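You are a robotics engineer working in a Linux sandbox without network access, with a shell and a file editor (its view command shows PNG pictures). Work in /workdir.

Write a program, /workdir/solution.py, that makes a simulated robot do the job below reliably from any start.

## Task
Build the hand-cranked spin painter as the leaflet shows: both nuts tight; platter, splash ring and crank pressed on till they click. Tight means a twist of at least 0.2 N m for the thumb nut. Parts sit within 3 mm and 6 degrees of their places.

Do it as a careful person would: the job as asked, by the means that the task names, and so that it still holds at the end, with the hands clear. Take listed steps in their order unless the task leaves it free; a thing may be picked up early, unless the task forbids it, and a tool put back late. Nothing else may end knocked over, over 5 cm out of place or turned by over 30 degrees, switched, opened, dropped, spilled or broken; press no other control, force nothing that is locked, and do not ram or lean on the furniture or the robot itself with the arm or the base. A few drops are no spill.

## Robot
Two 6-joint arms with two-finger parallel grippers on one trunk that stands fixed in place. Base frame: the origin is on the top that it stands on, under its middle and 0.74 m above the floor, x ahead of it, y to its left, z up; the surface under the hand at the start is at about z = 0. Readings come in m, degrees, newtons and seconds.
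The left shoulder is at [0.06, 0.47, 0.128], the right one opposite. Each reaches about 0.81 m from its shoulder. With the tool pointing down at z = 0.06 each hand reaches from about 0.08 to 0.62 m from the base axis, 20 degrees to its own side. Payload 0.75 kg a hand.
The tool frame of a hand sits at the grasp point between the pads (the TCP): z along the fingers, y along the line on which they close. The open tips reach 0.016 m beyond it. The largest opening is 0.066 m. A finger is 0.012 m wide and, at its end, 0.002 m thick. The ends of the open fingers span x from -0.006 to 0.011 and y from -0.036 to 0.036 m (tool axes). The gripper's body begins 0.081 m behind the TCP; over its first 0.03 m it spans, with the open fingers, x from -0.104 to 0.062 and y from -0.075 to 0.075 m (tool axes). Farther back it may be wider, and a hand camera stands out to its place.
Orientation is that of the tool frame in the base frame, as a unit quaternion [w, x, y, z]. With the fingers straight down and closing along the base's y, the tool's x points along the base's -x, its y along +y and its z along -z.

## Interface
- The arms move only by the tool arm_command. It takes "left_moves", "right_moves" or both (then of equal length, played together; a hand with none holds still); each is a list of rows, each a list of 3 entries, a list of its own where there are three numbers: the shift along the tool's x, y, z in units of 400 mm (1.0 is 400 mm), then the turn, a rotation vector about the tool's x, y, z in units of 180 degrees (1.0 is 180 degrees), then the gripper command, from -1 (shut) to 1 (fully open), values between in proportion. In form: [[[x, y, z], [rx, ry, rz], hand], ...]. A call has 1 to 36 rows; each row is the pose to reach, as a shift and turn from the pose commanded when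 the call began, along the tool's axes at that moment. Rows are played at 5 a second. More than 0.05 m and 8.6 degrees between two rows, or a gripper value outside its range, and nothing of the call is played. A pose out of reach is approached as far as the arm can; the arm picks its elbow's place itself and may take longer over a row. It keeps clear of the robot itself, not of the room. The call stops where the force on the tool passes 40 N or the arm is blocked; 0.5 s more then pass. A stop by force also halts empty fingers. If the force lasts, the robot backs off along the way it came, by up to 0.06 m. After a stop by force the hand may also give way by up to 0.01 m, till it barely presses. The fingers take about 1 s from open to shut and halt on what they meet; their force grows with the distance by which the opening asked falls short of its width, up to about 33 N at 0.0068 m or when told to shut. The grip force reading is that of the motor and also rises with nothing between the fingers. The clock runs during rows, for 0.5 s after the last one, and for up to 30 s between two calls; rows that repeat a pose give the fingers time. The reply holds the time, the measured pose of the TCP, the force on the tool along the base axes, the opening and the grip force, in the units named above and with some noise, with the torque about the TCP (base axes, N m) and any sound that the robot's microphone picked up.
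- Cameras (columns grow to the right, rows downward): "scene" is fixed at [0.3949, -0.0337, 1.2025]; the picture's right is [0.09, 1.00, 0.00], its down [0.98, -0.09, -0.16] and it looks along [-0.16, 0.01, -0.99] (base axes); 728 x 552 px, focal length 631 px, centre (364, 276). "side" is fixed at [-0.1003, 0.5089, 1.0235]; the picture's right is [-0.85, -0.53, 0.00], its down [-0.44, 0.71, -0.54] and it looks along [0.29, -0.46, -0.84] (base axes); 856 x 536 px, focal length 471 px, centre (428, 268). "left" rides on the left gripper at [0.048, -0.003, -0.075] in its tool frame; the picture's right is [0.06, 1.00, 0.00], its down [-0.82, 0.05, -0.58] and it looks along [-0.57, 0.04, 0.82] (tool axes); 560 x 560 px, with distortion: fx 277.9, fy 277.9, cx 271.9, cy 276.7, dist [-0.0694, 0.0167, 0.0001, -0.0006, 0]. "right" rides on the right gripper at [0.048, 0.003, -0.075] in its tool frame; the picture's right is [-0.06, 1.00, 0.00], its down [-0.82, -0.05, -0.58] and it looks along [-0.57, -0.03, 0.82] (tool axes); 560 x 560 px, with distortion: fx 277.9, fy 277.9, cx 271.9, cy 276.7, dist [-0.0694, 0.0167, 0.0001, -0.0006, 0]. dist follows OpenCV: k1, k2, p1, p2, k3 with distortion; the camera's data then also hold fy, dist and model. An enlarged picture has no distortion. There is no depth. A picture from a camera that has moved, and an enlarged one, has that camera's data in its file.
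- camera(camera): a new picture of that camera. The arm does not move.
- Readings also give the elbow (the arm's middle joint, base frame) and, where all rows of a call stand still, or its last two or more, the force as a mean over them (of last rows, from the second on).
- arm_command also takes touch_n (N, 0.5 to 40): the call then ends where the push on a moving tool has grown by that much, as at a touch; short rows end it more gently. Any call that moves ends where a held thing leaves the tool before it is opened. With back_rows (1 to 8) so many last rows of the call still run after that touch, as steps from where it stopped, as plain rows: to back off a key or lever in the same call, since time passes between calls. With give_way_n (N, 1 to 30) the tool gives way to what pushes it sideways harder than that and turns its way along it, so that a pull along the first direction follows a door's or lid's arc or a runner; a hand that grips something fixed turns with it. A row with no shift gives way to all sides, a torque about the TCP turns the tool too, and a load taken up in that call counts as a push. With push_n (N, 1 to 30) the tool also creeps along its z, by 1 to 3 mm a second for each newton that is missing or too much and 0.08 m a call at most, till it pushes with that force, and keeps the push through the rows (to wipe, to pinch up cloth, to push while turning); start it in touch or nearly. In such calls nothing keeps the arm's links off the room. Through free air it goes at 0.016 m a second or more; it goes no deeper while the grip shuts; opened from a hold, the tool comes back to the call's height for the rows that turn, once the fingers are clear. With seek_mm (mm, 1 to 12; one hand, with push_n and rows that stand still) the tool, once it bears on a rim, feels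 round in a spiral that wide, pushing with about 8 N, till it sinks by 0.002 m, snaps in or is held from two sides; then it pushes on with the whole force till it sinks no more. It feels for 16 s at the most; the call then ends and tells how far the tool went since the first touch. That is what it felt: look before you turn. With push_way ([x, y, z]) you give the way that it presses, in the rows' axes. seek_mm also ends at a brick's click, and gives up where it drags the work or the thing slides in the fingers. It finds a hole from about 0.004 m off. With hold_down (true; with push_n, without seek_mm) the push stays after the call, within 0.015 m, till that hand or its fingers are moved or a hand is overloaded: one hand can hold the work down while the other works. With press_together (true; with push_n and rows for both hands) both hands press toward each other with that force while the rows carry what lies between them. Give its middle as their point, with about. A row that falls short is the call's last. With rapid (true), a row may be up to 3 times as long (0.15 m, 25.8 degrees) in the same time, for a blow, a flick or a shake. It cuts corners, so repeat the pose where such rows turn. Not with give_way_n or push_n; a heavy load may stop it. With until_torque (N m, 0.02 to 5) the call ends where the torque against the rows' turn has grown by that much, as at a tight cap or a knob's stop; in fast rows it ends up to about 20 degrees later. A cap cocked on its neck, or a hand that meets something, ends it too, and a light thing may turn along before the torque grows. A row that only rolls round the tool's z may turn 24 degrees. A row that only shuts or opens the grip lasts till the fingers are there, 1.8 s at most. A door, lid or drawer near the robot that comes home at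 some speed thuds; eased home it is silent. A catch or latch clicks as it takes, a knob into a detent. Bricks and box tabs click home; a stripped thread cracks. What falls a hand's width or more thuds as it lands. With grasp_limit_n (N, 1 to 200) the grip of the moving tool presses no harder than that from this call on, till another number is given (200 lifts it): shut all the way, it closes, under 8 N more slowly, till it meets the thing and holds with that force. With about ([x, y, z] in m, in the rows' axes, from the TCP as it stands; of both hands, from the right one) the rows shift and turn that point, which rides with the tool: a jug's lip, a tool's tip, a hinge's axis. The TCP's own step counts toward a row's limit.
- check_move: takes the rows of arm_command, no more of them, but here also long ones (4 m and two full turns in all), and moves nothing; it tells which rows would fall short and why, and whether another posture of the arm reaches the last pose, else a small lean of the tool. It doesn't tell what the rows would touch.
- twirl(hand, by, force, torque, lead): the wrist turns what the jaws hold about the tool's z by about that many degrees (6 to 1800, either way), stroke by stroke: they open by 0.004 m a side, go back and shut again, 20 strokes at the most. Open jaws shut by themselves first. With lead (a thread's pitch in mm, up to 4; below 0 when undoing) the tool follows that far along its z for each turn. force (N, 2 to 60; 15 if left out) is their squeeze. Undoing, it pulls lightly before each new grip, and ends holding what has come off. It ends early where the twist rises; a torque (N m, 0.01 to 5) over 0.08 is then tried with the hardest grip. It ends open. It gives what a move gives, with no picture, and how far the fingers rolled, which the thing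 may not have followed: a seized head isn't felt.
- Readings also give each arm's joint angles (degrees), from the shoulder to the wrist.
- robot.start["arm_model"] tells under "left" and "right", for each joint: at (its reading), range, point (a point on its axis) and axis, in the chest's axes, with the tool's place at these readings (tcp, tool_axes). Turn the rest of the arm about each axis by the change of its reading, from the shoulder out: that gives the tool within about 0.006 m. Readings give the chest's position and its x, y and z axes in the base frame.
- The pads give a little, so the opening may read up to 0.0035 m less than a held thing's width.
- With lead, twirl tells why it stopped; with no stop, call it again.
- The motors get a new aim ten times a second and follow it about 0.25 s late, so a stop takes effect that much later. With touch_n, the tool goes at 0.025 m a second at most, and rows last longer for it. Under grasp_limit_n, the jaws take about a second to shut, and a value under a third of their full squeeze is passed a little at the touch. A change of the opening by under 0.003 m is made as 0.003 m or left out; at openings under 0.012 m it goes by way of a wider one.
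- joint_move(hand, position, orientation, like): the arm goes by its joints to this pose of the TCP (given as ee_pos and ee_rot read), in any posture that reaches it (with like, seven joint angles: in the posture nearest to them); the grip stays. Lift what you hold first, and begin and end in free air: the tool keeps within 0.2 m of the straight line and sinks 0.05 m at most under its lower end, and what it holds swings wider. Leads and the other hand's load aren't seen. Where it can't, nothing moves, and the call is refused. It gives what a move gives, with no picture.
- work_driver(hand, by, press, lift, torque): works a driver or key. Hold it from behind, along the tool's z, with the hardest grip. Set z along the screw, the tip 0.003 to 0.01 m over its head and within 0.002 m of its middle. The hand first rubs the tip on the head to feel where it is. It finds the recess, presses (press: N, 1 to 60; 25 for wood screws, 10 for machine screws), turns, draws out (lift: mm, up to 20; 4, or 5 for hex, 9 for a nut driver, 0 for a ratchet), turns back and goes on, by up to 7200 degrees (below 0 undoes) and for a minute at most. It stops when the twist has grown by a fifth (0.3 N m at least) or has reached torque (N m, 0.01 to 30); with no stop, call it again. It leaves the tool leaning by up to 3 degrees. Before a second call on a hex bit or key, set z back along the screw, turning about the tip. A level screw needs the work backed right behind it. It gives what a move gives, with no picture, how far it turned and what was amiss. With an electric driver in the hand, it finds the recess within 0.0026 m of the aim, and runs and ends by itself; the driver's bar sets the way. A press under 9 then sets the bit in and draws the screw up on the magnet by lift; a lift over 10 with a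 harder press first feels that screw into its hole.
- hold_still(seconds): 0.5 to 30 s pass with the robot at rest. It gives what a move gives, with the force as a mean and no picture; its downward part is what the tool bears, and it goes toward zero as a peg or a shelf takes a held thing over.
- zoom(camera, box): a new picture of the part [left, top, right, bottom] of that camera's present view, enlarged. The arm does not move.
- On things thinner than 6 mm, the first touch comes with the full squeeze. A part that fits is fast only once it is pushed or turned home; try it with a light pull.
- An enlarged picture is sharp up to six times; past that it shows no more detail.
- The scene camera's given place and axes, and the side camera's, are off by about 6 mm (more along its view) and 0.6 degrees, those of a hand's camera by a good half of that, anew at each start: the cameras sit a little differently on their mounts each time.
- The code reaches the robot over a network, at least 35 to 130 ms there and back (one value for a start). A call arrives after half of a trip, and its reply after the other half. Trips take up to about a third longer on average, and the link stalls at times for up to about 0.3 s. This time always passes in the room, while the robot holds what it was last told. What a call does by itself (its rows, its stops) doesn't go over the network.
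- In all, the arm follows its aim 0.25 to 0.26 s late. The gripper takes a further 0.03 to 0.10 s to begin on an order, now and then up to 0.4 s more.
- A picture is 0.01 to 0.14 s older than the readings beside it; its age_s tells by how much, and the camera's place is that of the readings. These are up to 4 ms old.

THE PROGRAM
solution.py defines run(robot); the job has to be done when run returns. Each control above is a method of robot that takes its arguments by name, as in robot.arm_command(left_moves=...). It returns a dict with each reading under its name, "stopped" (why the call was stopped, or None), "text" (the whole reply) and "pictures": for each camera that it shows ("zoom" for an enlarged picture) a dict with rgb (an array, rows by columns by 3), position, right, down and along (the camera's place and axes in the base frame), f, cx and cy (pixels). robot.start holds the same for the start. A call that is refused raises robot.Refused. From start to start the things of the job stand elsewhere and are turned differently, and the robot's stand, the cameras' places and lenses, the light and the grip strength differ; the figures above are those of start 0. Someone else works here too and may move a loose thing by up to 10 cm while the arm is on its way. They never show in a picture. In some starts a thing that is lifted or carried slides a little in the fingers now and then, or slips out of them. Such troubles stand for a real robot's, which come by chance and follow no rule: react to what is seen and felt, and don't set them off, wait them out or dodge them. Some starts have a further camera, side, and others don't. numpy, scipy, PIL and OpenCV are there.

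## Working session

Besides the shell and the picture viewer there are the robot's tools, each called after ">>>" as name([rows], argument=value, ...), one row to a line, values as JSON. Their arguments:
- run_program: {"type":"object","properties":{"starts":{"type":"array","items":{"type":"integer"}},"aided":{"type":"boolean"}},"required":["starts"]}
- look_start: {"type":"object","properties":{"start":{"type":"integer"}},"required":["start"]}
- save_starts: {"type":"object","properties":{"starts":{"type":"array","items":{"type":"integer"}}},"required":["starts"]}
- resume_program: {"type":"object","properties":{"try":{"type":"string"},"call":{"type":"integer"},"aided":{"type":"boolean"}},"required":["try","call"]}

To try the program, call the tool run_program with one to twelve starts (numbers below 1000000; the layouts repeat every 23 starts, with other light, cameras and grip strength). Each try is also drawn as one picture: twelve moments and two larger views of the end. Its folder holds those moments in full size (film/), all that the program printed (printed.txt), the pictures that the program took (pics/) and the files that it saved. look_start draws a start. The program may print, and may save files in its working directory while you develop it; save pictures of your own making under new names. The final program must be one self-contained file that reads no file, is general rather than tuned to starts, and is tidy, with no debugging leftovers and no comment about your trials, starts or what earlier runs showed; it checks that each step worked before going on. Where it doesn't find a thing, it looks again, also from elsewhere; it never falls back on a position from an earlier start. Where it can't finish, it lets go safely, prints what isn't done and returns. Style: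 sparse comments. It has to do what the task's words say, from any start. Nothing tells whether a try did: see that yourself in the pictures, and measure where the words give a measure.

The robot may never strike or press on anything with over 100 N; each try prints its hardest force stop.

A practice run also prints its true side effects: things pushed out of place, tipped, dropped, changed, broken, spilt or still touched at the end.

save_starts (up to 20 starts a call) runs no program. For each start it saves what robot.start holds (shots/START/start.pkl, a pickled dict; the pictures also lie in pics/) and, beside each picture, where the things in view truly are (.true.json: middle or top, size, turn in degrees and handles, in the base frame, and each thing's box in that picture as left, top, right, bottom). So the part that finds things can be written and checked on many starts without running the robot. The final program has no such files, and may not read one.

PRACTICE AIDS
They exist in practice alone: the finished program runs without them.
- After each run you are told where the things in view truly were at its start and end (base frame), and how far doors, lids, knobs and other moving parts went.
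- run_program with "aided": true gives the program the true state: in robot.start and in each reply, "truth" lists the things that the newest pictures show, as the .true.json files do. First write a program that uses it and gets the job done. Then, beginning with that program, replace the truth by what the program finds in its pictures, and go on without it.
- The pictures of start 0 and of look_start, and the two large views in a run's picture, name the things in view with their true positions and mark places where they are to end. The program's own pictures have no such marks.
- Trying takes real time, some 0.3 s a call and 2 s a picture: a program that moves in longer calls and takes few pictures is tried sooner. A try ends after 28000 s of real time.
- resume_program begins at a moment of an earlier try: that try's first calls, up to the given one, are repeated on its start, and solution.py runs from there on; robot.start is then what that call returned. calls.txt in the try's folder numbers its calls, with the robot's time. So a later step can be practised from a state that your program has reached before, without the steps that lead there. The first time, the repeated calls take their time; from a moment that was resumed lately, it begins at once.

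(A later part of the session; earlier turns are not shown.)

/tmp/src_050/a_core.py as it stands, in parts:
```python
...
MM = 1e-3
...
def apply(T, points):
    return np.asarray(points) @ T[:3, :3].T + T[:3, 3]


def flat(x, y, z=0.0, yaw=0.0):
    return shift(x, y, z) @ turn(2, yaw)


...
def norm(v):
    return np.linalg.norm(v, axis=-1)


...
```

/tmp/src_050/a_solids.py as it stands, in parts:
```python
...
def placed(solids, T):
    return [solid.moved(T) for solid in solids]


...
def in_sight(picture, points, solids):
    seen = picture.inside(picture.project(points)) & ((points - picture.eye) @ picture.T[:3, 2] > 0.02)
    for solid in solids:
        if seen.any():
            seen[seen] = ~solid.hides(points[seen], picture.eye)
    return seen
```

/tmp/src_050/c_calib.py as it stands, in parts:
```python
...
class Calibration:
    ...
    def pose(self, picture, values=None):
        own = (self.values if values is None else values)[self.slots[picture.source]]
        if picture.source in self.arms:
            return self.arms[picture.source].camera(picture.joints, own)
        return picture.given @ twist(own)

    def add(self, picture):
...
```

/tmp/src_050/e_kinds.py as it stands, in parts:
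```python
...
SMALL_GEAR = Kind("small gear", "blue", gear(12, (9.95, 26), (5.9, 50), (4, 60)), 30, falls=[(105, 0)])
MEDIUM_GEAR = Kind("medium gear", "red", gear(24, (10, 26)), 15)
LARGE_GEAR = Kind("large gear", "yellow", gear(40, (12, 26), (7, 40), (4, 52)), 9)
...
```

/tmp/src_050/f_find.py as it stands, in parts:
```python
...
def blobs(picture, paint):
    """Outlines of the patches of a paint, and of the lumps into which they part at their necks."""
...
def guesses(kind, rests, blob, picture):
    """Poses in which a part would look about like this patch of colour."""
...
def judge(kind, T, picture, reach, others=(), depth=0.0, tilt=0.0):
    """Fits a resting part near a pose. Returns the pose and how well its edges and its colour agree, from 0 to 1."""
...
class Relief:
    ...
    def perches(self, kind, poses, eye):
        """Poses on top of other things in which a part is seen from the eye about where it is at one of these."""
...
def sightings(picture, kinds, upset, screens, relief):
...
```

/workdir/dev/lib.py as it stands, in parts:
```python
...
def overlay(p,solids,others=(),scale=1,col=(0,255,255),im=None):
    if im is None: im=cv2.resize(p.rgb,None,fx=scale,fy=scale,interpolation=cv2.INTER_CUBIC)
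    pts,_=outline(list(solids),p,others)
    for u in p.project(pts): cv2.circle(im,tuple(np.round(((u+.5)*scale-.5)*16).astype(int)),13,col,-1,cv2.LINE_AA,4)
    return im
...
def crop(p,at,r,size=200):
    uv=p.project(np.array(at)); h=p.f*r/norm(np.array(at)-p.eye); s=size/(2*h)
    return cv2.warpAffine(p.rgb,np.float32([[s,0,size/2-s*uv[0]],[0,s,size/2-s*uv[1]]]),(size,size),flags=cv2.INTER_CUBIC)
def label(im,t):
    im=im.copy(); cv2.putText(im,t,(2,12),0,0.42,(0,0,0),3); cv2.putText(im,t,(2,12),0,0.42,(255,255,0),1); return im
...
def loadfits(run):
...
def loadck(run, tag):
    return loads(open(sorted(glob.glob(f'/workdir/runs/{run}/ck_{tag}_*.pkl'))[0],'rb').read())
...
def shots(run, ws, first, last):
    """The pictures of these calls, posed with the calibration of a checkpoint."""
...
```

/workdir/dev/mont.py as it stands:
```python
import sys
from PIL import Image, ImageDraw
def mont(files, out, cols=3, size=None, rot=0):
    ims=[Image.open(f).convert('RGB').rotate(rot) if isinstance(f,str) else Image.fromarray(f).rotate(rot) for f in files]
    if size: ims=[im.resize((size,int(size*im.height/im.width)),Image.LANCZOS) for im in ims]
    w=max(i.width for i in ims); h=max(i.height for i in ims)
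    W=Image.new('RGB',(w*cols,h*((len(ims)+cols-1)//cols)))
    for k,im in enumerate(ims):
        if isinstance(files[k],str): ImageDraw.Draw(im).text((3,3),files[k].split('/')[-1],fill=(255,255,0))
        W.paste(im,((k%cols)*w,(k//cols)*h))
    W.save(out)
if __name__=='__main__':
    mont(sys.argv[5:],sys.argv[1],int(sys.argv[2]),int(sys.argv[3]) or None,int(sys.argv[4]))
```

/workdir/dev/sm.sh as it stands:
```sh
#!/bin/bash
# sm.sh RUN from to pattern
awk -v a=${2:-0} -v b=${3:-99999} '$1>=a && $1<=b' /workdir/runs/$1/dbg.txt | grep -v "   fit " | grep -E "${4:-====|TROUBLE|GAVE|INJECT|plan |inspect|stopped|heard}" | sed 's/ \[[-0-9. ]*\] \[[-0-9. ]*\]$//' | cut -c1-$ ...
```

```bash
cd /workdir; d=runs/051_start76; grep -n -A14 "argmax" $d/dbg.txt | head -24 | cut -c1-170;  n=$(grep -n "==== seat 3" $d/dbg.txt | cut -d: -f1); tail -n +$n $d/dbg.txt | grep -v "  fit \|approach\|  lower" | cut -c1-170 | head -40; echo; d=runs/051_start78; n=$(grep -n "==== seat 3" $d/dbg.txt | cut -d: -f1); tail -n +$n $d/dbg.txt | grep -v "  fit \|approach\|  lower" | cut -c1-170 | head -40
```

```text
233: 306 TROUBLE attempt to get argmax of an empty sequence Traceback (most recent call last):
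234-  File "solution.py", line 2153, in persist
235-    return self.fit(seat)
236-           ~~~~~~~~^^^^^^
237-  File "solution.py", line 2121, in fit
238-    self.bring(seat, part)
239-    ~~~~~~~~~~^^^^^^^^^^^^
240-  File "solution.py", line 2091, in bring
241-    if (plan := self.plan(seat, stray)).seat:
242-                ~~~~~~~~~^^^^^^^^^^^^^
243-  File "solution.py", line 2066, in plan
244-    self.search({seat.kind: fitted + 1}, 0.55)
245-    ~~~~~~~~~~~^^^^^^^^^^^^^^^^^^^^^^^^^^^^^^^
246-  File "solution.py", line 1560, in search
247-    self.take_stock(pictures, [*missing(), WASHER_REST])
--
256:    plane = planes[(planes[:, 3] / planes[:, 2]).argmax()]
257-                   ~~~~~~~~~~~~~~~~~~~~~~~~~~~~~~~~~~~~^^
258:ValueError: attempt to get argmax of an empty sequence
259-
260- 308 find_work (0.15 0.24 0.00 | 0.00 0.00 0.04) 0.63 0.63
261- 320       fit 107 track pic 158 (-0.34 0.06 0.00 | 0.00 0.00 -0.03) 0.65
262- 321       fit 108 spot pic 159 (-0.50 1.48 1.74 | 0.00 0.00 -0.00) 0.09
263- 321       fit 109 spot pic 159 (-0.46 1.28 -1.00 | 0.00 0.00 -0.00) 0.10
 461 ==== seat 3 small gear real 717 clock 406.6
 461 plan small gear [326.9 -614.5 0.0 | 2.6 tilt 0.0] direct right 0.7 0.7 0.0 [ -27.    1.  129.   -4.   48. -119.] [ 62.  16. 103.  -4.  60. -32.]
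 464 sight (0.02 -0.00 0.00 | 0.00 0.00 0.00) 0.78
 466 inspect small gear [327.1 -614.5 0.0 | 2.8 tilt 0.0] 0.64 0.97 0.64 1
 474 grasp width 0.0189 0.019899999999999998 32.9
 476 feel small gear (1.24 0.21 -0.66 | 0.13 0.02 0.74) 0.72 width 0.0189
 476    carry (-70.21 492.65 0.34 | -0.96 -1.11 2.65)
 477    [arm_command] heard: thud
 479 INJECT slip small gear [407.1 -358.1 140.7 | 4.3 tilt 0.8] 0.0
 479 TROUBLE the part slipped out of the fingers 
 484 find_work (0.26 -0.03 0.00 | 0.00 0.00 0.05) 0.65 0.65
 497 check small gear (-0.87 -0.81 -8.47 | 0.00 0.00 -3.38) 0.11 0.00 excess -8.5
 500 check small gear (-1.68 0.24 -9.91 | 0.00 0.00 -6.72) 0.13 0.00 excess -9.9
 503 check small gear (0.51 -1.03 -9.44 | 0.00 0.00 -5.41) 0.12 0.00 excess -9.4
 579 plan small gear [399.9 -420.4 0.0 | 1.6 tilt 0.0] direct right 0.1 0.0 0.1 [ 10.   9. 119.  -4.  51.  -6.] [ 62.  16. 103.  -4.  60.  72.]
 582 sight (-0.04 0.41 0.00 | 0.00 0.00 -0.00) 0.72
 584 inspect small gear [405.1 -420.2 0.0 | 2.0 tilt 0.0] 0.31 0.86 0.31 18
 584 TROUBLE the small gear was not where it had been seen 
 587 find_work (0.32 -0.10 0.00 | 0.00 0.00 0.01) 0.64 0.64
 600 check small gear (1.34 0.12 -8.61 | 0.00 0.00 0.25) 0.12 0.00 excess -8.6
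 603 check small gear (-1.20 1.45 -10.33 | 0.00 0.00 -5.22) 0.15 0.00 excess -10.3
 606 check small gear (-1.09 0.36 -9.31 | 0.00 0.00 5.28) 0.12 0.00 excess -9.3
 682 plan small gear [399.8 -420.6 0.0 | 0.9 tilt 0.0] direct right 0.8 0.0 0.8 [ 10.   9. 119.  -4.  51.  39.] [  63.   15.  104.   -4.   60. -122.]
 685 sight (-0.15 0.26 0.00 | 0.00 0.00 0.00) 0.78
 687 inspect small gear [404.1 -422.4 0.0 | 1.5 tilt 0.0] 0.30 0.97 0.30 18
 687 TROUBLE the small gear was not where it had been seen 
 690 find_work (0.49 -0.26 0.00 | 0.00 0.00 -0.08) 0.63 0.63
 703 check small gear (-0.68 0.06 -12.07 | 0.00 0.00 -3.12) 0.14 0.00 excess -12.1
 706 check small gear (-0.11 -0.50 -11.99 | 0.00 0.00 0.08) 0.14 0.00 excess -12.0
 709 check small gear (-2.23 -0.03 -9.52 | 0.00 0.00 -2.73) 0.18 0.00 excess -9.5
 785 plan small gear [399.6 -420.3 0.0 | 0.6 tilt 0.0] direct right 1.0 0.4 0.5 [ 11.  15. 111.  -5.  63.  -4.] [ 68.  17. 102. -14.  64. -67.]
 788 sight (0.04 0.33 0.00 | 0.00 0.00 0.00) 0.77
 790 inspect small gear [403.3 -420.3 0.0 | -1.8 tilt 0.0] 0.29 0.91 0.29 18
 790 TROUBLE the small gear was not where it had been seen 
 793 find_work (0.27 -0.18 0.00 | 0.00 0.00 -0.15) 0.64 0.64
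 806 check small gear (-0.20 -2.04 -7.93 | 0.00 0.00 0.21) 0.10 0.00 excess -7.9
 809 check small gear (-0.82 1.00 -11.33 | 0.00 0.00 3.24) 0.17 0.00 excess -11.3
 812 check small gear (-1.48 0.00 -5.93 | 0.00 0.00 7.29) 0.10 0.00 excess -5.9
 888 plan small gear [400.0 -420.4 0.0 | 1.2 tilt 0.0] direct right 1.0 0.4 0.6 [ 11.   3. 127.  -6.  39.  12.] [ 62.  10. 112.  -3.  47.  -4.]
 891 sight (0.11 0.51 0.00 | 0.00 0.00 -0.00) 0.77

 303 ==== seat 3 small gear real 453 clock 325.3
 303 plan small gear [373.7 -445.3 0.0 | -3.2 tilt 0.0] direct right 0.0 0.0 0.0 [  6.   5. 125.  -2.  51.  10.] [ 64.  41.  61.  -2.  79. -23.]
 306 sight (-0.04 0.01 0.00 | 0.00 0.00 -0.00) 0.77
 308 inspect small gear [373.4 -445.5 0.0 | -3.1 tilt 0.0] 0.68 0.99 0.68 1
 317 grasp width 0.0188 0.019899999999999998 33.1
 319 feel small gear (-0.42 -0.35 0.70 | -0.03 0.05 -0.29) 0.69 width 0.0188
 319    carry (-75.02 448.04 3.06 | 1.28 -1.12 89.67)
 320    [arm_command] heard: thud
 322 INJECT slip small gear [323.8 -19.5 88.0 | 82.1 tilt 0.3] 0.0
 322 TROUBLE the part slipped out of the fingers 
 327 find_work (0.55 0.22 0.00 | 0.00 0.00 -0.13) 0.65 0.65
 340 check small gear (-0.42 0.39 -9.95 | 0.00 0.00 0.43) 0.15 0.00 excess -10.0
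 343 check small gear (-1.52 0.76 -9.43 | 0.00 0.00 -2.46) 0.15 0.00 excess -9.4
 346 check small gear (0.45 1.19 -5.83 | 0.00 0.00 -8.53) 0.13 0.00 excess -5.8
 422 plan small gear [398.3 -101.0 19.4 | 9.0 tilt 105.0] relay [110.0 60.0 19.4 | 45.0 tilt 105.0] right 29.2 2.5 0.2 [51. 31. 84. -6. 61. 45.] [ 82.  39.  71.   2.  67.
 424 inspect small gear [397.5 -100.4 19.4 | 7.0 tilt 105.0] 0.22 0.74 0.22 29
 424 TROUBLE the small gear was not where it had been seen 
 427 find_work (0.17 -0.61 0.00 | 0.00 0.00 -0.10) 0.67 0.67
 440 check small gear (-1.81 -0.00 -9.56 | 0.00 0.00 0.61) 0.13 0.00 excess -9.6
 444 check small gear (-1.72 -1.14 -7.95 | 0.00 0.00 -2.24) 0.12 0.00 excess -8.0
 447 check small gear (0.13 -0.60 -8.31 | 0.00 0.00 -0.04) 0.15 0.00 excess -8.3
 523 plan small gear [392.5 -104.8 36.4 | -4.6 tilt 111.7] relay [110.0 60.0 36.4 | 54.3 tilt 111.7] right 30.2 0.2 0.1 [52. 32. 79. -6. 70. 49.] [ 84.  37.  70.  -2.  68
 525 inspect small gear [391.3 -113.0 43.5 | -71.9 tilt 112.5] 0.32 0.75 0.25 30
 525 TROUBLE the small gear was not where it had been seen 
 528 find_work (0.12 0.09 0.00 | 0.00 0.00 -0.12) 0.66 0.66
 541 check small gear (0.59 1.41 -10.03 | 0.00 0.00 0.04) 0.15 0.00 excess -10.0
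 545 check small gear (0.51 -0.57 -7.65 | 0.00 0.00 -5.13) 0.15 0.00 excess -7.7
 549 check small gear (-1.06 1.94 -8.49 | 0.00 0.00 -7.29) 0.12 0.00 excess -8.5
 625 TROUBLE the small gear is not found 
 627 find_work (0.56 -0.16 0.00 | 0.00 0.00 -0.11) 0.65 0.65
 640 check small gear (-1.31 0.05 -6.96 | 0.00 0.00 -10.89) 0.11 0.00 excess -7.0
 644 check small gear (-0.43 -1.39 -6.94 | 0.00 0.00 -6.40) 0.12 0.00 excess -6.9
 648 check small gear (1.35 0.23 -10.06 | 0.00 0.00 5.67) 0.15 0.00 excess -10.1
 724 plan small gear [398.7 -101.6 19.4 | 7.5 tilt 105.0] relay [110.0 60.0 19.4 | 45.0 tilt 105.0] right 30.2 2.9 0.8 [48. 36. 75.  1. 72. 40.] [ 86.  44.  62.  -6.  78.
 726 inspect small gear [400.6 -102.8 19.4 | -0.9 tilt 105.0] 0.21 0.52 0.21 27
 726 TROUBLE the small gear was not where it had been seen 
 729 find_work (0.40 0.44 0.00 | 0.00 0.00 -0.08) 0.66 0.66
 742 check small gear (-1.40 -1.26 -9.58 | 0.00 0.00 0.28) 0.12 0.00 excess -9.6
 746 check small gear (-1.02 -0.76 -7.87 | 0.00 0.00 -14.74) 0.12 0.00 excess -7.9
 750 check small gear (-0.37 -0.12 -7.20 | 0.00 0.00 -9.80) 0.14 0.00 excess -7.2
```

```bash
cd /workdir/dev; cat > /tmp/v1.py <<'E'
import sys; sys.path.insert(0,'/workdir/dev')
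from lib import *
ims=[]
for arg in sys.argv[1:]:
    run,calls=arg.split(':'); fits=loadfits(run)
    for c in map(int,calls.split(',')):
        fs=[f for f in fits if f['picture'].call==c]; f=max(fs,key=lambda f:f['out'][1]); p=f['picture']; sc=330/p.rgb.shape[1]
        ims.append(label(overlay(p,placed(f['solids'],f['out'][0]),f['others'],sc,im=cv2.resize(p.rgb,None,fx=sc,fy=sc,interpolation=cv2.INTER_AREA)),'%s %d %.2f'%(run[-2:],c,f['out'][1])))
    del fits
mont(ims,'/workdir/v/f.png',min(4,len(ims)))
E
./sm.sh 051_start79 0 99999 | head -70; python /tmp/v1.py 051_start72:572,584 051_start76:584,687 051_start78:424,525,726
```

```text
   0 INJECT plan {7: 7, 3: 4, 4: 6, 5: 20, 9: 11, 10: 16, 1: 10} ['scene', 'right', 'left', 'side']
  69 ==== seat 0 axle collar real 150 clock 89.8
  69 plan axle collar [200.6 -273.1 0.0 | 0.0 tilt 0.0] direct right 0.1 0.0 0.1
  74 inspect axle collar [200.7 -274.0 0.0 | 0.0 tilt 0.0] 0.82 1.00 0.82 1
 111 ==== seat 1 axle collar real 203 clock 152.3
 111 plan axle collar [356.6 41.6 0.0 | 0.0 tilt 0.0] direct left 0.2 0.2 0.0
 117 inspect axle collar [356.4 41.7 0.0 | 0.0 tilt 0.0] 0.84 1.00 0.84 1
 130 INJECT slip axle collar [250.1 16.1 88.3 | -48.7 tilt 0.3] 0.0
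 130 TROUBLE the part slipped out of the fingers 
 160 plan axle collar [-11.6 -311.4 0.0 | 0.0 tilt 0.0] direct right 0.9 0.4 0.4
 166 inspect axle collar [-10.9 -312.0 0.0 | 0.0 tilt 0.0] 0.83 1.00 0.83 1
 202 ==== seat 2 axle collar real 350 clock 268.4
 202 plan axle collar [384.2 -95.7 16.3 | 0.0 tilt 13.7] direct right 2.7 2.2 0.4
 207 inspect axle collar [380.4 -93.1 28.1 | 22.4 tilt 20.6] 0.48 1.00 0.36 35
 207 TROUBLE the axle collar lies otherwise than it had seemed 
 225 plan axle collar [380.4 -93.1 28.1 | 0.4 tilt 20.6] direct right 1.1 0.6 0.4
 230 inspect axle collar [378.4 -93.3 30.1 | 1.5 tilt 27.3] 0.49 1.00 0.48 39
 239 TROUBLE the fingers missed the axle collar 
 257 plan axle collar [156.9 58.1 39.9 | 1.8 tilt 1.2] direct right 0.2 0.2 0.0
 262 inspect axle collar [161.0 70.1 46.0 | 33.0 tilt 16.9] 0.06 0.92 0.04 35
 262 TROUBLE the axle collar was not where it had been seen 
 280 plan axle collar [158.4 100.9 39.4 | -0.5 tilt 2.0] direct left 0.6 0.6 0.0
 285 inspect axle collar [171.2 85.2 46.6 | 15.3 tilt 65.5] 0.35 0.00 0.03 35
 285 TROUBLE the axle collar was not where it had been seen 
 303 plan axle collar [173.9 38.9 36.9 | -112.8 tilt 99.7] relay [80.0 105.0 36.9 | -118.5 tilt 99.7] left 25.3 1.1 0.1
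 305 inspect axle collar [192.2 18.4 17.0 | 69.5 tilt 45.5] 0.65 0.00 0.18 35
 305 TROUBLE the axle collar was not where it had been seen 
 323 plan axle collar [158.2 102.1 40.1 | -10.6 tilt 1.5] direct left 0.0 0.0 0.0
 328 inspect axle collar [181.9 78.7 44.4 | 8.1 tilt 26.9] 0.68 1.00 0.06 35
 328 TROUBLE the axle collar lies otherwise than it had seemed 
 346 plan axle collar [146.2 71.3 47.4 | 0.0 tilt 2.7] direct right 0.7 0.7 0.0
 351 inspect axle collar [146.1 80.0 47.1 | 21.3 tilt 14.4] 0.14 0.96 0.13 35
 351 TROUBLE the axle collar was not where it had been seen 
 351 GAVE UP
 353 ==== seat 3 small gear real 783 clock 509.4
 353 plan small gear [378.4 -152.8 0.0 | -2.9 tilt 0.0] direct right 0.3 0.0 0.3
 358 inspect small gear [379.1 -153.3 0.0 | -4.9 tilt 0.0] 0.66 0.97 0.66 1
 370 INJECT slip small gear [383.0 -149.9 69.7 | -4.5 tilt 1.2] 0.0
 372 TROUBLE the small gear has left the fingers 
 390 plan small gear [380.6 -151.9 0.0 | 2.0 tilt 0.0] direct right 0.5 0.1 0.3
 395 inspect small gear [381.5 -152.7 0.0 | -8.1 tilt 0.0] 0.65 0.94 0.65 19
 431 ==== seat 4 medium gear real 899 clock 592.1
 431 plan medium gear [427.0 -327.8 0.0 | -4.1 tilt 0.0] direct right 0.1 0.0 0.1
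 437 inspect medium gear [427.6 -328.2 0.0 | -4.1 tilt 0.0] 0.76 0.98 0.76 1
 450 INJECT slip medium gear [426.5 -276.0 127.1 | 7.3 tilt 0.3] 0.0
 450 TROUBLE the part slipped out of the fingers 
 480 plan medium gear [432.6 -330.0 0.0 | 6.1 tilt 0.0] direct right 0.1 0.0 0.1
 486 inspect medium gear [432.9 -330.3 0.0 | 6.1 tilt 0.0] 0.77 1.00 0.77 1
 529 ==== seat 5 large gear real 1053 clock 694.8
 529 plan large gear [246.9 -419.6 0.0 | 0.7 tilt 0.0] direct right 0.0 0.0 0.0
 535 inspect large gear [246.7 -419.8 0.0 | 0.7 tilt 0.0] 0.71 1.00 0.71 1
 548 INJECT slip large gear [185.6 -55.4 83.3 | 61.1 tilt 0.1] 0.0
 548 TROUBLE the part slipped out of the fingers 
 577 plan large gear [230.7 -86.0 18.5 | -0.6 tilt 3.3] direct right 0.0 0.0 0.0
 583 inspect large gear [230.6 -86.3 18.9 | -0.8 tilt 1.0] 0.78 0.84 0.57 4
 621 ==== seat 6 long spacer real 1196 clock 784.8
 621 plan long spacer [-62.7 -240.7 0.0 | 0.0 tilt 0.0] relay [80.0 105.0 0.0 | 90.0 tilt 0.0] right 0.9 0.4 0.4
 623 inspect long spacer [-62.1 -241.1 0.0 | 0.0 tilt 0.0] 0.79 0.54 0.79 1
 645 plan long spacer [80.1 104.9 0.0 | -29.8 tilt 0.0] direct left 0.0 0.0 0.0
 651 inspect long spacer [78.7 104.6 0.0 | -29.8 tilt 0.0] 0.84 0.96 0.84 1
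 693 ==== seat 7 long spacer real 1300 clock 863.6
 693 plan long spacer [146.3 -273.2 0.0 | 0.0 tilt 0.0] direct right 0.9 0.4 0.4
 699 inspect long spacer [146.7 -274.1 0.0 | 0.0 tilt 0.0] 0.81 0.92 0.81 1
 709    [arm_command] heard: thud
 711 INJECT slip long spacer [190.7 -152.7 116.7 | -0.6 tilt 0.3] 0.0
 711 TROUBLE the part slipped out of the fingers 
 740 plan long spacer [322.3 -289.0 11.0 | 152.9 tilt 90.0] direct right 19.4 8.3 11.1
 745 inspect long spacer [322.4 -290.5 9.1 | 152.6 tilt 90.0] 0.90 1.00 0.90 1
 805 ==== seat 8 bridge plate real 1547 clock 998.6
 805 plan bridge plate [302.1 -7.7 12.0 | -91.1 tilt 0.0] direct right 0.0 0.0 0.0
```

View /workdir/v/f.png

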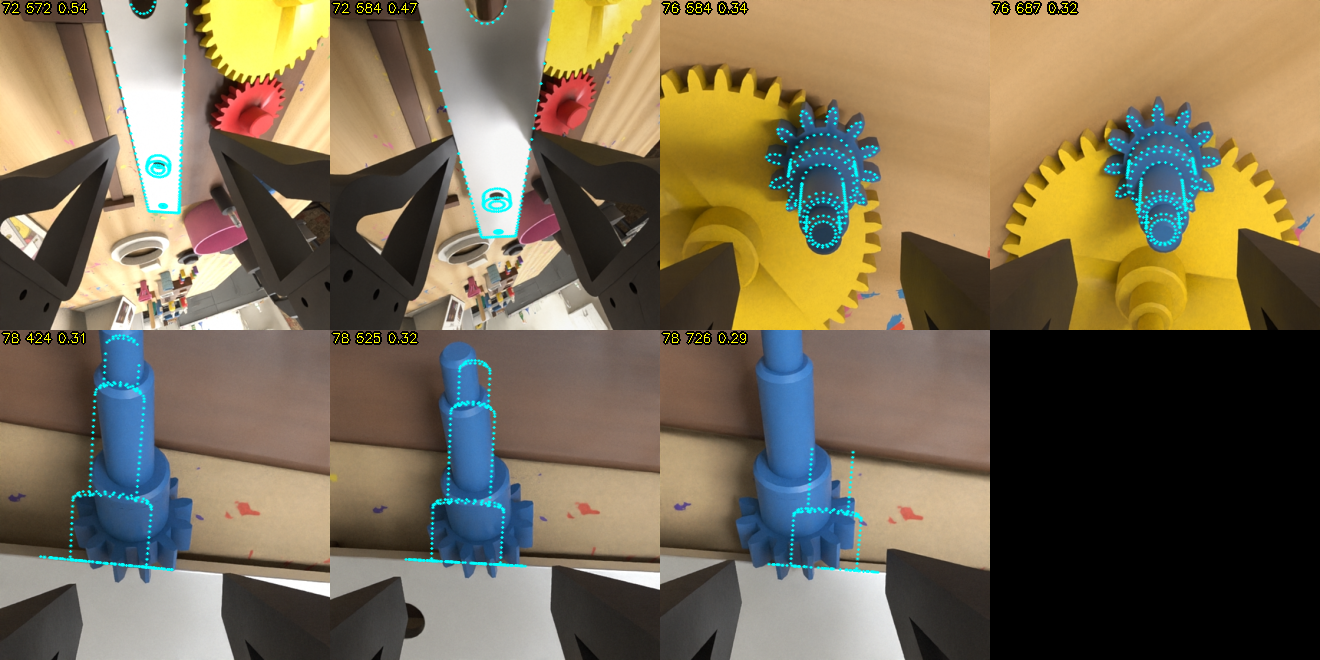

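```bash
cd /workdir/dev; cat > /tmp/v2.py <<'E'
import sys; sys.path.insert(0,'/workdir/dev')
from lib import *
ims=[]
def best(run,ck,a,b,at,r,n=2):
    ws=loadck(run,ck); pics=[p for p in shots(run,ws,a,b) if in_sight(p,np.array([at]),p.blinds)[0]]
    pics.sort(key=lambda p:-p.f/norm(p.eye-at))
    for p in pics[:n]: ims.append(label(crop(p,at,r,330),'%s %s %d'%(run[-2:],p.source,p.call)))
best('051_start72','8',540,558,(0.36,-0.015,0.02),0.17,2)
best('051_start79','2',135,160,(0.304,0.025,0.02),0.05,2)
best('051_start79','g10',1150,1300,(0.256,0.071,0.011),0.04,4)
mont(ims,'/workdir/v/f.png',4)
E
./sm.sh 051_start79 1000 99999 | head -24; python /tmp/v2.py
```

```text
1000    [arm_command] heard: thud
1002 INJECT slip washer [190.8 149.3 112.0 | -47.3 tilt 0.5] 0.0
1002 TROUBLE the part slipped out of the fingers 
1031 plan washer [386.4 -94.4 13.0 | 0.0 tilt 0.0] direct right 8.7 3.4 5.3
1037 inspect washer [386.5 -94.5 12.9 | 0.0 tilt 0.0] 0.79 1.00 0.79 1
1066 ==== seat 10 washer real 2142 clock 1286.2
1068 inspect washer [388.8 -117.0 28.6 | -1.0 tilt 86.4] 0.45 0.00 0.08 8
1068 TROUBLE the washer was not where it had been seen 
1176 TROUBLE the washer is not found 
1283 TROUBLE the washer is not found 
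1390 TROUBLE the washer is not found 
1497 TROUBLE the washer is not found 
1604 TROUBLE the washer is not found 
1711 TROUBLE the washer is not found 
1711 GAVE UP
1712 ==== seat 11 thumb nut real 3235 clock 1789.9
1712 plan thumb nut [380.8 157.2 0.0 | -1.4 tilt 0.0] direct left 1.7 0.2 1.5
1717 inspect thumb nut [381.1 157.5 0.0 | -3.7 tilt 0.0] 0.73 1.00 0.73 1
1805    [arm_command] stopped in row 13 (left hand): the torque grew by the amount asked; the commanded pose is now the measured one
```

View /workdir/v/f.png

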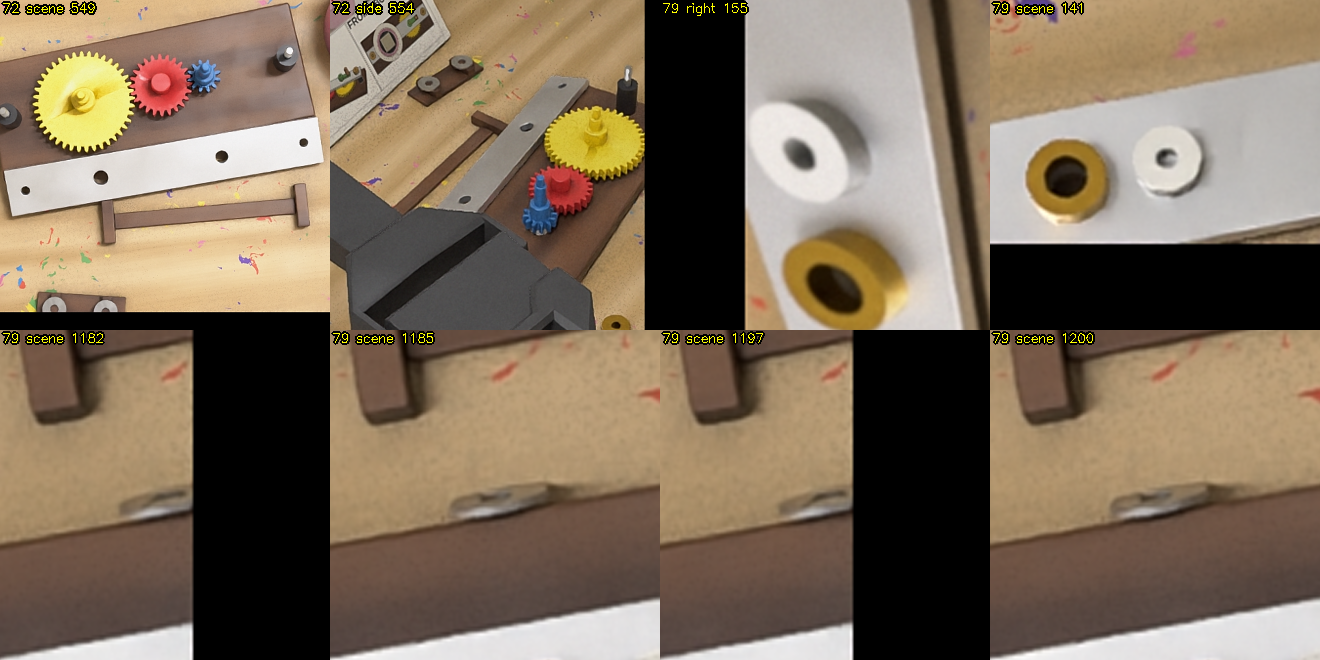

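```bash
cd /workdir/dev; cat > /tmp/t4.py <<'E'
import sys; sys.path.insert(0,'/workdir/dev')
from lib import *
run='051_start76'; ws=loadck(run,'3'); kind=SMALL_GEAR; ws.upset.add(kind)
ws.room.parts=[p for p in ws.room.parts if p.kind is not kind]
print([(p.kind.name,pose(p.T),round(p.score,2)) for p in ws.room.parts if p.kind in (LARGE_GEAR,MEDIUM_GEAR)])
pics=[p for p in shots(run,ws,484,500) if p.source in ws.fixed]
relief=ws.relief()
for p in pics:
    for blob in blobs(p,'blue'):
        g=guesses(kind,kind.rests+kind.falls,blob,p)
        if g:
            pe=relief.perches(kind,g,p.eye)
            print(p.call,p.source,[pose(T) for T in g],'->',[pose(T) for T in pe])
            for T in g+pe: U,e,c=judge(kind,T,p,6*MM); print('    ',pose(U),'%.2f %.2f'%(e,c))
T=flat(0.402,-0.421,0.0)
print([pose(U) for U in relief.perches(kind,[T],np.array([0.4,-0.42,0.2]))])
ws2=loadck(run,'g3'); print([(p.kind.name,pose(p.T),round(p.score,2)) for p in ws2.room.parts if p.kind in (LARGE_GEAR,SMALL_GEAR)])
E
python /tmp/t4.py
```

```text
[('medium gear', '[573.7 -438.8 0.0 | -6.6 tilt 0.0]', np.float64(0.79)), ('large gear', '[435.7 -446.0 0.0 | -0.0 tilt 0.0]', np.float64(0.44))]
484 scene ['[405.3 -423.1 0.0 | 0.0 tilt 0.0]'] -> []
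     [411.2 -423.3 0.0 | -4.8 tilt 0.0] 0.19 0.96
485 scene ['[404.1 -424.0 0.0 | 0.0 tilt 0.0]'] -> []
     [406.2 -431.1 0.0 | -12.0 tilt 0.0] 0.29 0.86
485 scene ['[360.8 421.1 0.0 | 0.0 tilt 0.0]', '[350.0 407.0 19.4 | -127.5 tilt 105.0]'] -> []
     [365.0 411.7 0.0 | 1.5 tilt 0.0] 0.19 0.57
     [345.0 395.5 19.4 | -121.8 tilt 105.0] 0.19 0.49
486 scene ['[362.1 423.4 0.0 | 0.0 tilt 0.0]', '[355.0 407.0 19.4 | -112.5 tilt 105.0]'] -> []
     [366.6 418.6 0.0 | -1.4 tilt 0.0] 0.15 0.64
     [357.2 411.0 19.4 | -105.9 tilt 105.0] 0.19 0.50
493 scene ['[405.7 -422.6 0.0 | 0.0 tilt 0.0]'] -> []
     [405.4 -421.5 0.0 | 2.5 tilt 0.0] 0.45 1.00
[]
[('small gear', '[402.1 -420.2 10.6 | 1.5 tilt 0.1]', 2.5)]
```

```bash
cd /workdir/dev; grep -v "fit " ../runs/051_start76/dbg.txt | head -26 | cut -c1-120; ./sm.sh 051_start76 0 470; cat > /tmp/t4.py <<'E'
import sys; sys.path.insert(0,'/workdir/dev')
from lib import *
run='051_start76'; ws=loadck(run,'3'); kind=LARGE_GEAR
pics=[p for p in shots(run,ws,484,500) if p.source in ws.fixed]; ims=[]
for p in pics:
    T=flat(0.4357,-0.446)
    if in_sight(p,T[None,:3,3].copy(),[])[0]:
        U,e,c=judge(kind,T,p,6*MM); print(p.call,pose(U),e,c,in_sight(p,apply(T,kind.coloured_hull),p.blinds).mean(), [(pose(s[1]),s[2]) for s in sightings(p,[kind],(),[],None)])
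        ims.append(crop(p,T[:3,3],0.1,330))
mont(ims,'/workdir/v/f.png',4)
E
python /tmp/t4.py
```

```text
   0 INJECT plan {12: 20, 9: 21, 11: 3, 7: 5, 8: 21, 3: 14, 6: 8} ['scene', 'right', 'left']
 139 splash ring [408.5 131.6 0.0 | 0.0 tilt 0.0] 1.4
 139 splash tub [221.1 90.2 0.0 | 0.0 tilt 0.0] 1.35
 139 platter [192.6 230.3 0.0 | 93.3 tilt 0.0] 1.4
 139 small blank canvas [151.8 340.6 0.0 | 75.8 tilt 0.0] 1.43
 139 base [262.1 -185.1 0.0 | -84.7 tilt 0.0] 1.0
 139 bridge plate [420.8 -173.3 12.0 | -91.8 tilt 0.0] 0.94
 139 thumb nut [482.0 -195.1 0.0 | 4.0 tilt 0.0] 1.45
 139 washer [485.9 -316.5 13.0 | 0.0 tilt 0.0] 1.46
 139 washer [486.7 -264.4 13.0 | 0.0 tilt 0.0] 1.45
 139 thumb nut [479.9 -144.5 0.0 | 7.6 tilt 0.0] 1.4
 139 long spacer [154.1 -265.1 0.0 | 0.0 tilt 0.0] 1.36
 139 crank [502.7 -550.6 12.0 | 13.3 tilt 90.0] 0.77
 139 medium gear [573.7 -438.8 0.0 | -6.6 tilt 0.0] 0.82
 139 axle collar [277.2 -448.7 0.0 | 0.0 tilt 0.0] 1.02
 139 large gear [435.7 -446.0 0.0 | -0.0 tilt 0.0] 0.72
 139 axle collar [233.0 -571.4 0.0 | 0.0 tilt 0.0] 0.87
 139 small gear [326.9 -614.5 0.0 | 2.4 tilt 0.0] 0.68
 139 small blank canvas [370.4 529.3 0.0 | 5.3 tilt 0.0] 0.59
 139 axle collar [333.8 -543.3 0.0 | 0.0 tilt 0.0] 0.68
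 139 washer rest [484.0 -289.9 0.0 | 92.4 tilt 0.0] 0.47
 139 platter [437.3 544.5 0.0 | -8.7 tilt 0.0] 0.46
 139 long spacer [220.7 -489.6 0.0 | 0.0 tilt 0.0] 0.5
 139 bridge rest [420.8 -173.3 0.0 | -91.8 tilt 0.0] 9.0
 139 ==== seat 0 axle collar real 240 clock 156.9
 139 plan axle collar [233.0 -571.4 0.0 | 0.0 tilt 0.0] direct right 0.0 0.0 0.0 [-29. -14. 149.  -4.  43.   1.] [ 62.  
   0 INJECT plan {12: 20, 9: 21, 11: 3, 7: 5, 8: 21, 3: 14, 6: 8} ['scene', 'right', 'left']
 139 ==== seat 0 axle collar real 240 clock 156.9
 139 plan axle collar [233.0 -571.4 0.0 | 0.0 tilt 0.0] direct right 0.0 0.0 0.0
 144 inspect axle collar [233.3 -571.6 0.0 | 0.0 tilt 0.0] 0.85 1.00 0.85 1
 176 ==== seat 1 axle collar real 278 clock 191.2
 176 plan axle collar [277.2 -448.7 0.0 | 0.0 tilt 0.0] direct right 0.0 0.0 0.0
 181 inspect axle collar [277.5 -448.9 0.0 | 0.0 tilt 0.0] 0.87 1.00 0.87 1
 229 ==== seat 2 axle collar real 334 clock 231.8
 229 plan axle collar [333.8 -543.3 0.0 | 0.0 tilt 0.0] direct right 0.0 0.0 0.0
 234 inspect axle collar [333.8 -543.4 0.0 | 0.0 tilt 0.0] 0.87 1.00 0.87 1
 244    [arm_command] stopped in row 5 (right hand): the held thing left the tool; the commanded pose is now the measured one
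 244 TROUBLE the part slipped out of the fingers 
 306 TROUBLE attempt to get argmax of an empty sequence Traceback (most recent call last):
 365 TROUBLE attempt to get argmax of an empty sequence Traceback (most recent call last):
 424 plan axle collar [335.1 -553.7 0.0 | 0.0 tilt 0.0] direct right 0.7 0.0 0.7
 429 inspect axle collar [335.1 -553.7 0.0 | 0.0 tilt 0.0] 0.84 1.00 0.84 1
 461 ==== seat 3 small gear real 717 clock 406.6
 461 plan small gear [326.9 -614.5 0.0 | 2.6 tilt 0.0] direct right 0.7 0.7 0.0
 466 inspect small gear [327.1 -614.5 0.0 | 2.8 tilt 0.0] 0.64 0.97 0.64 1
484 [433.3 -445.6 0.0 | 0.8 tilt 0.0] 0.4806105585248004 0.0 0.24528301886792453 []
485 [433.7 -446.2 0.0 | 0.3 tilt 0.0] 0.31764233706422385 0.0 0.24528301886792453 []
493 [434.6 -444.4 0.0 | 2.0 tilt 0.0] 0.48280237218988886 0.0 0.24528301886792453 []
```

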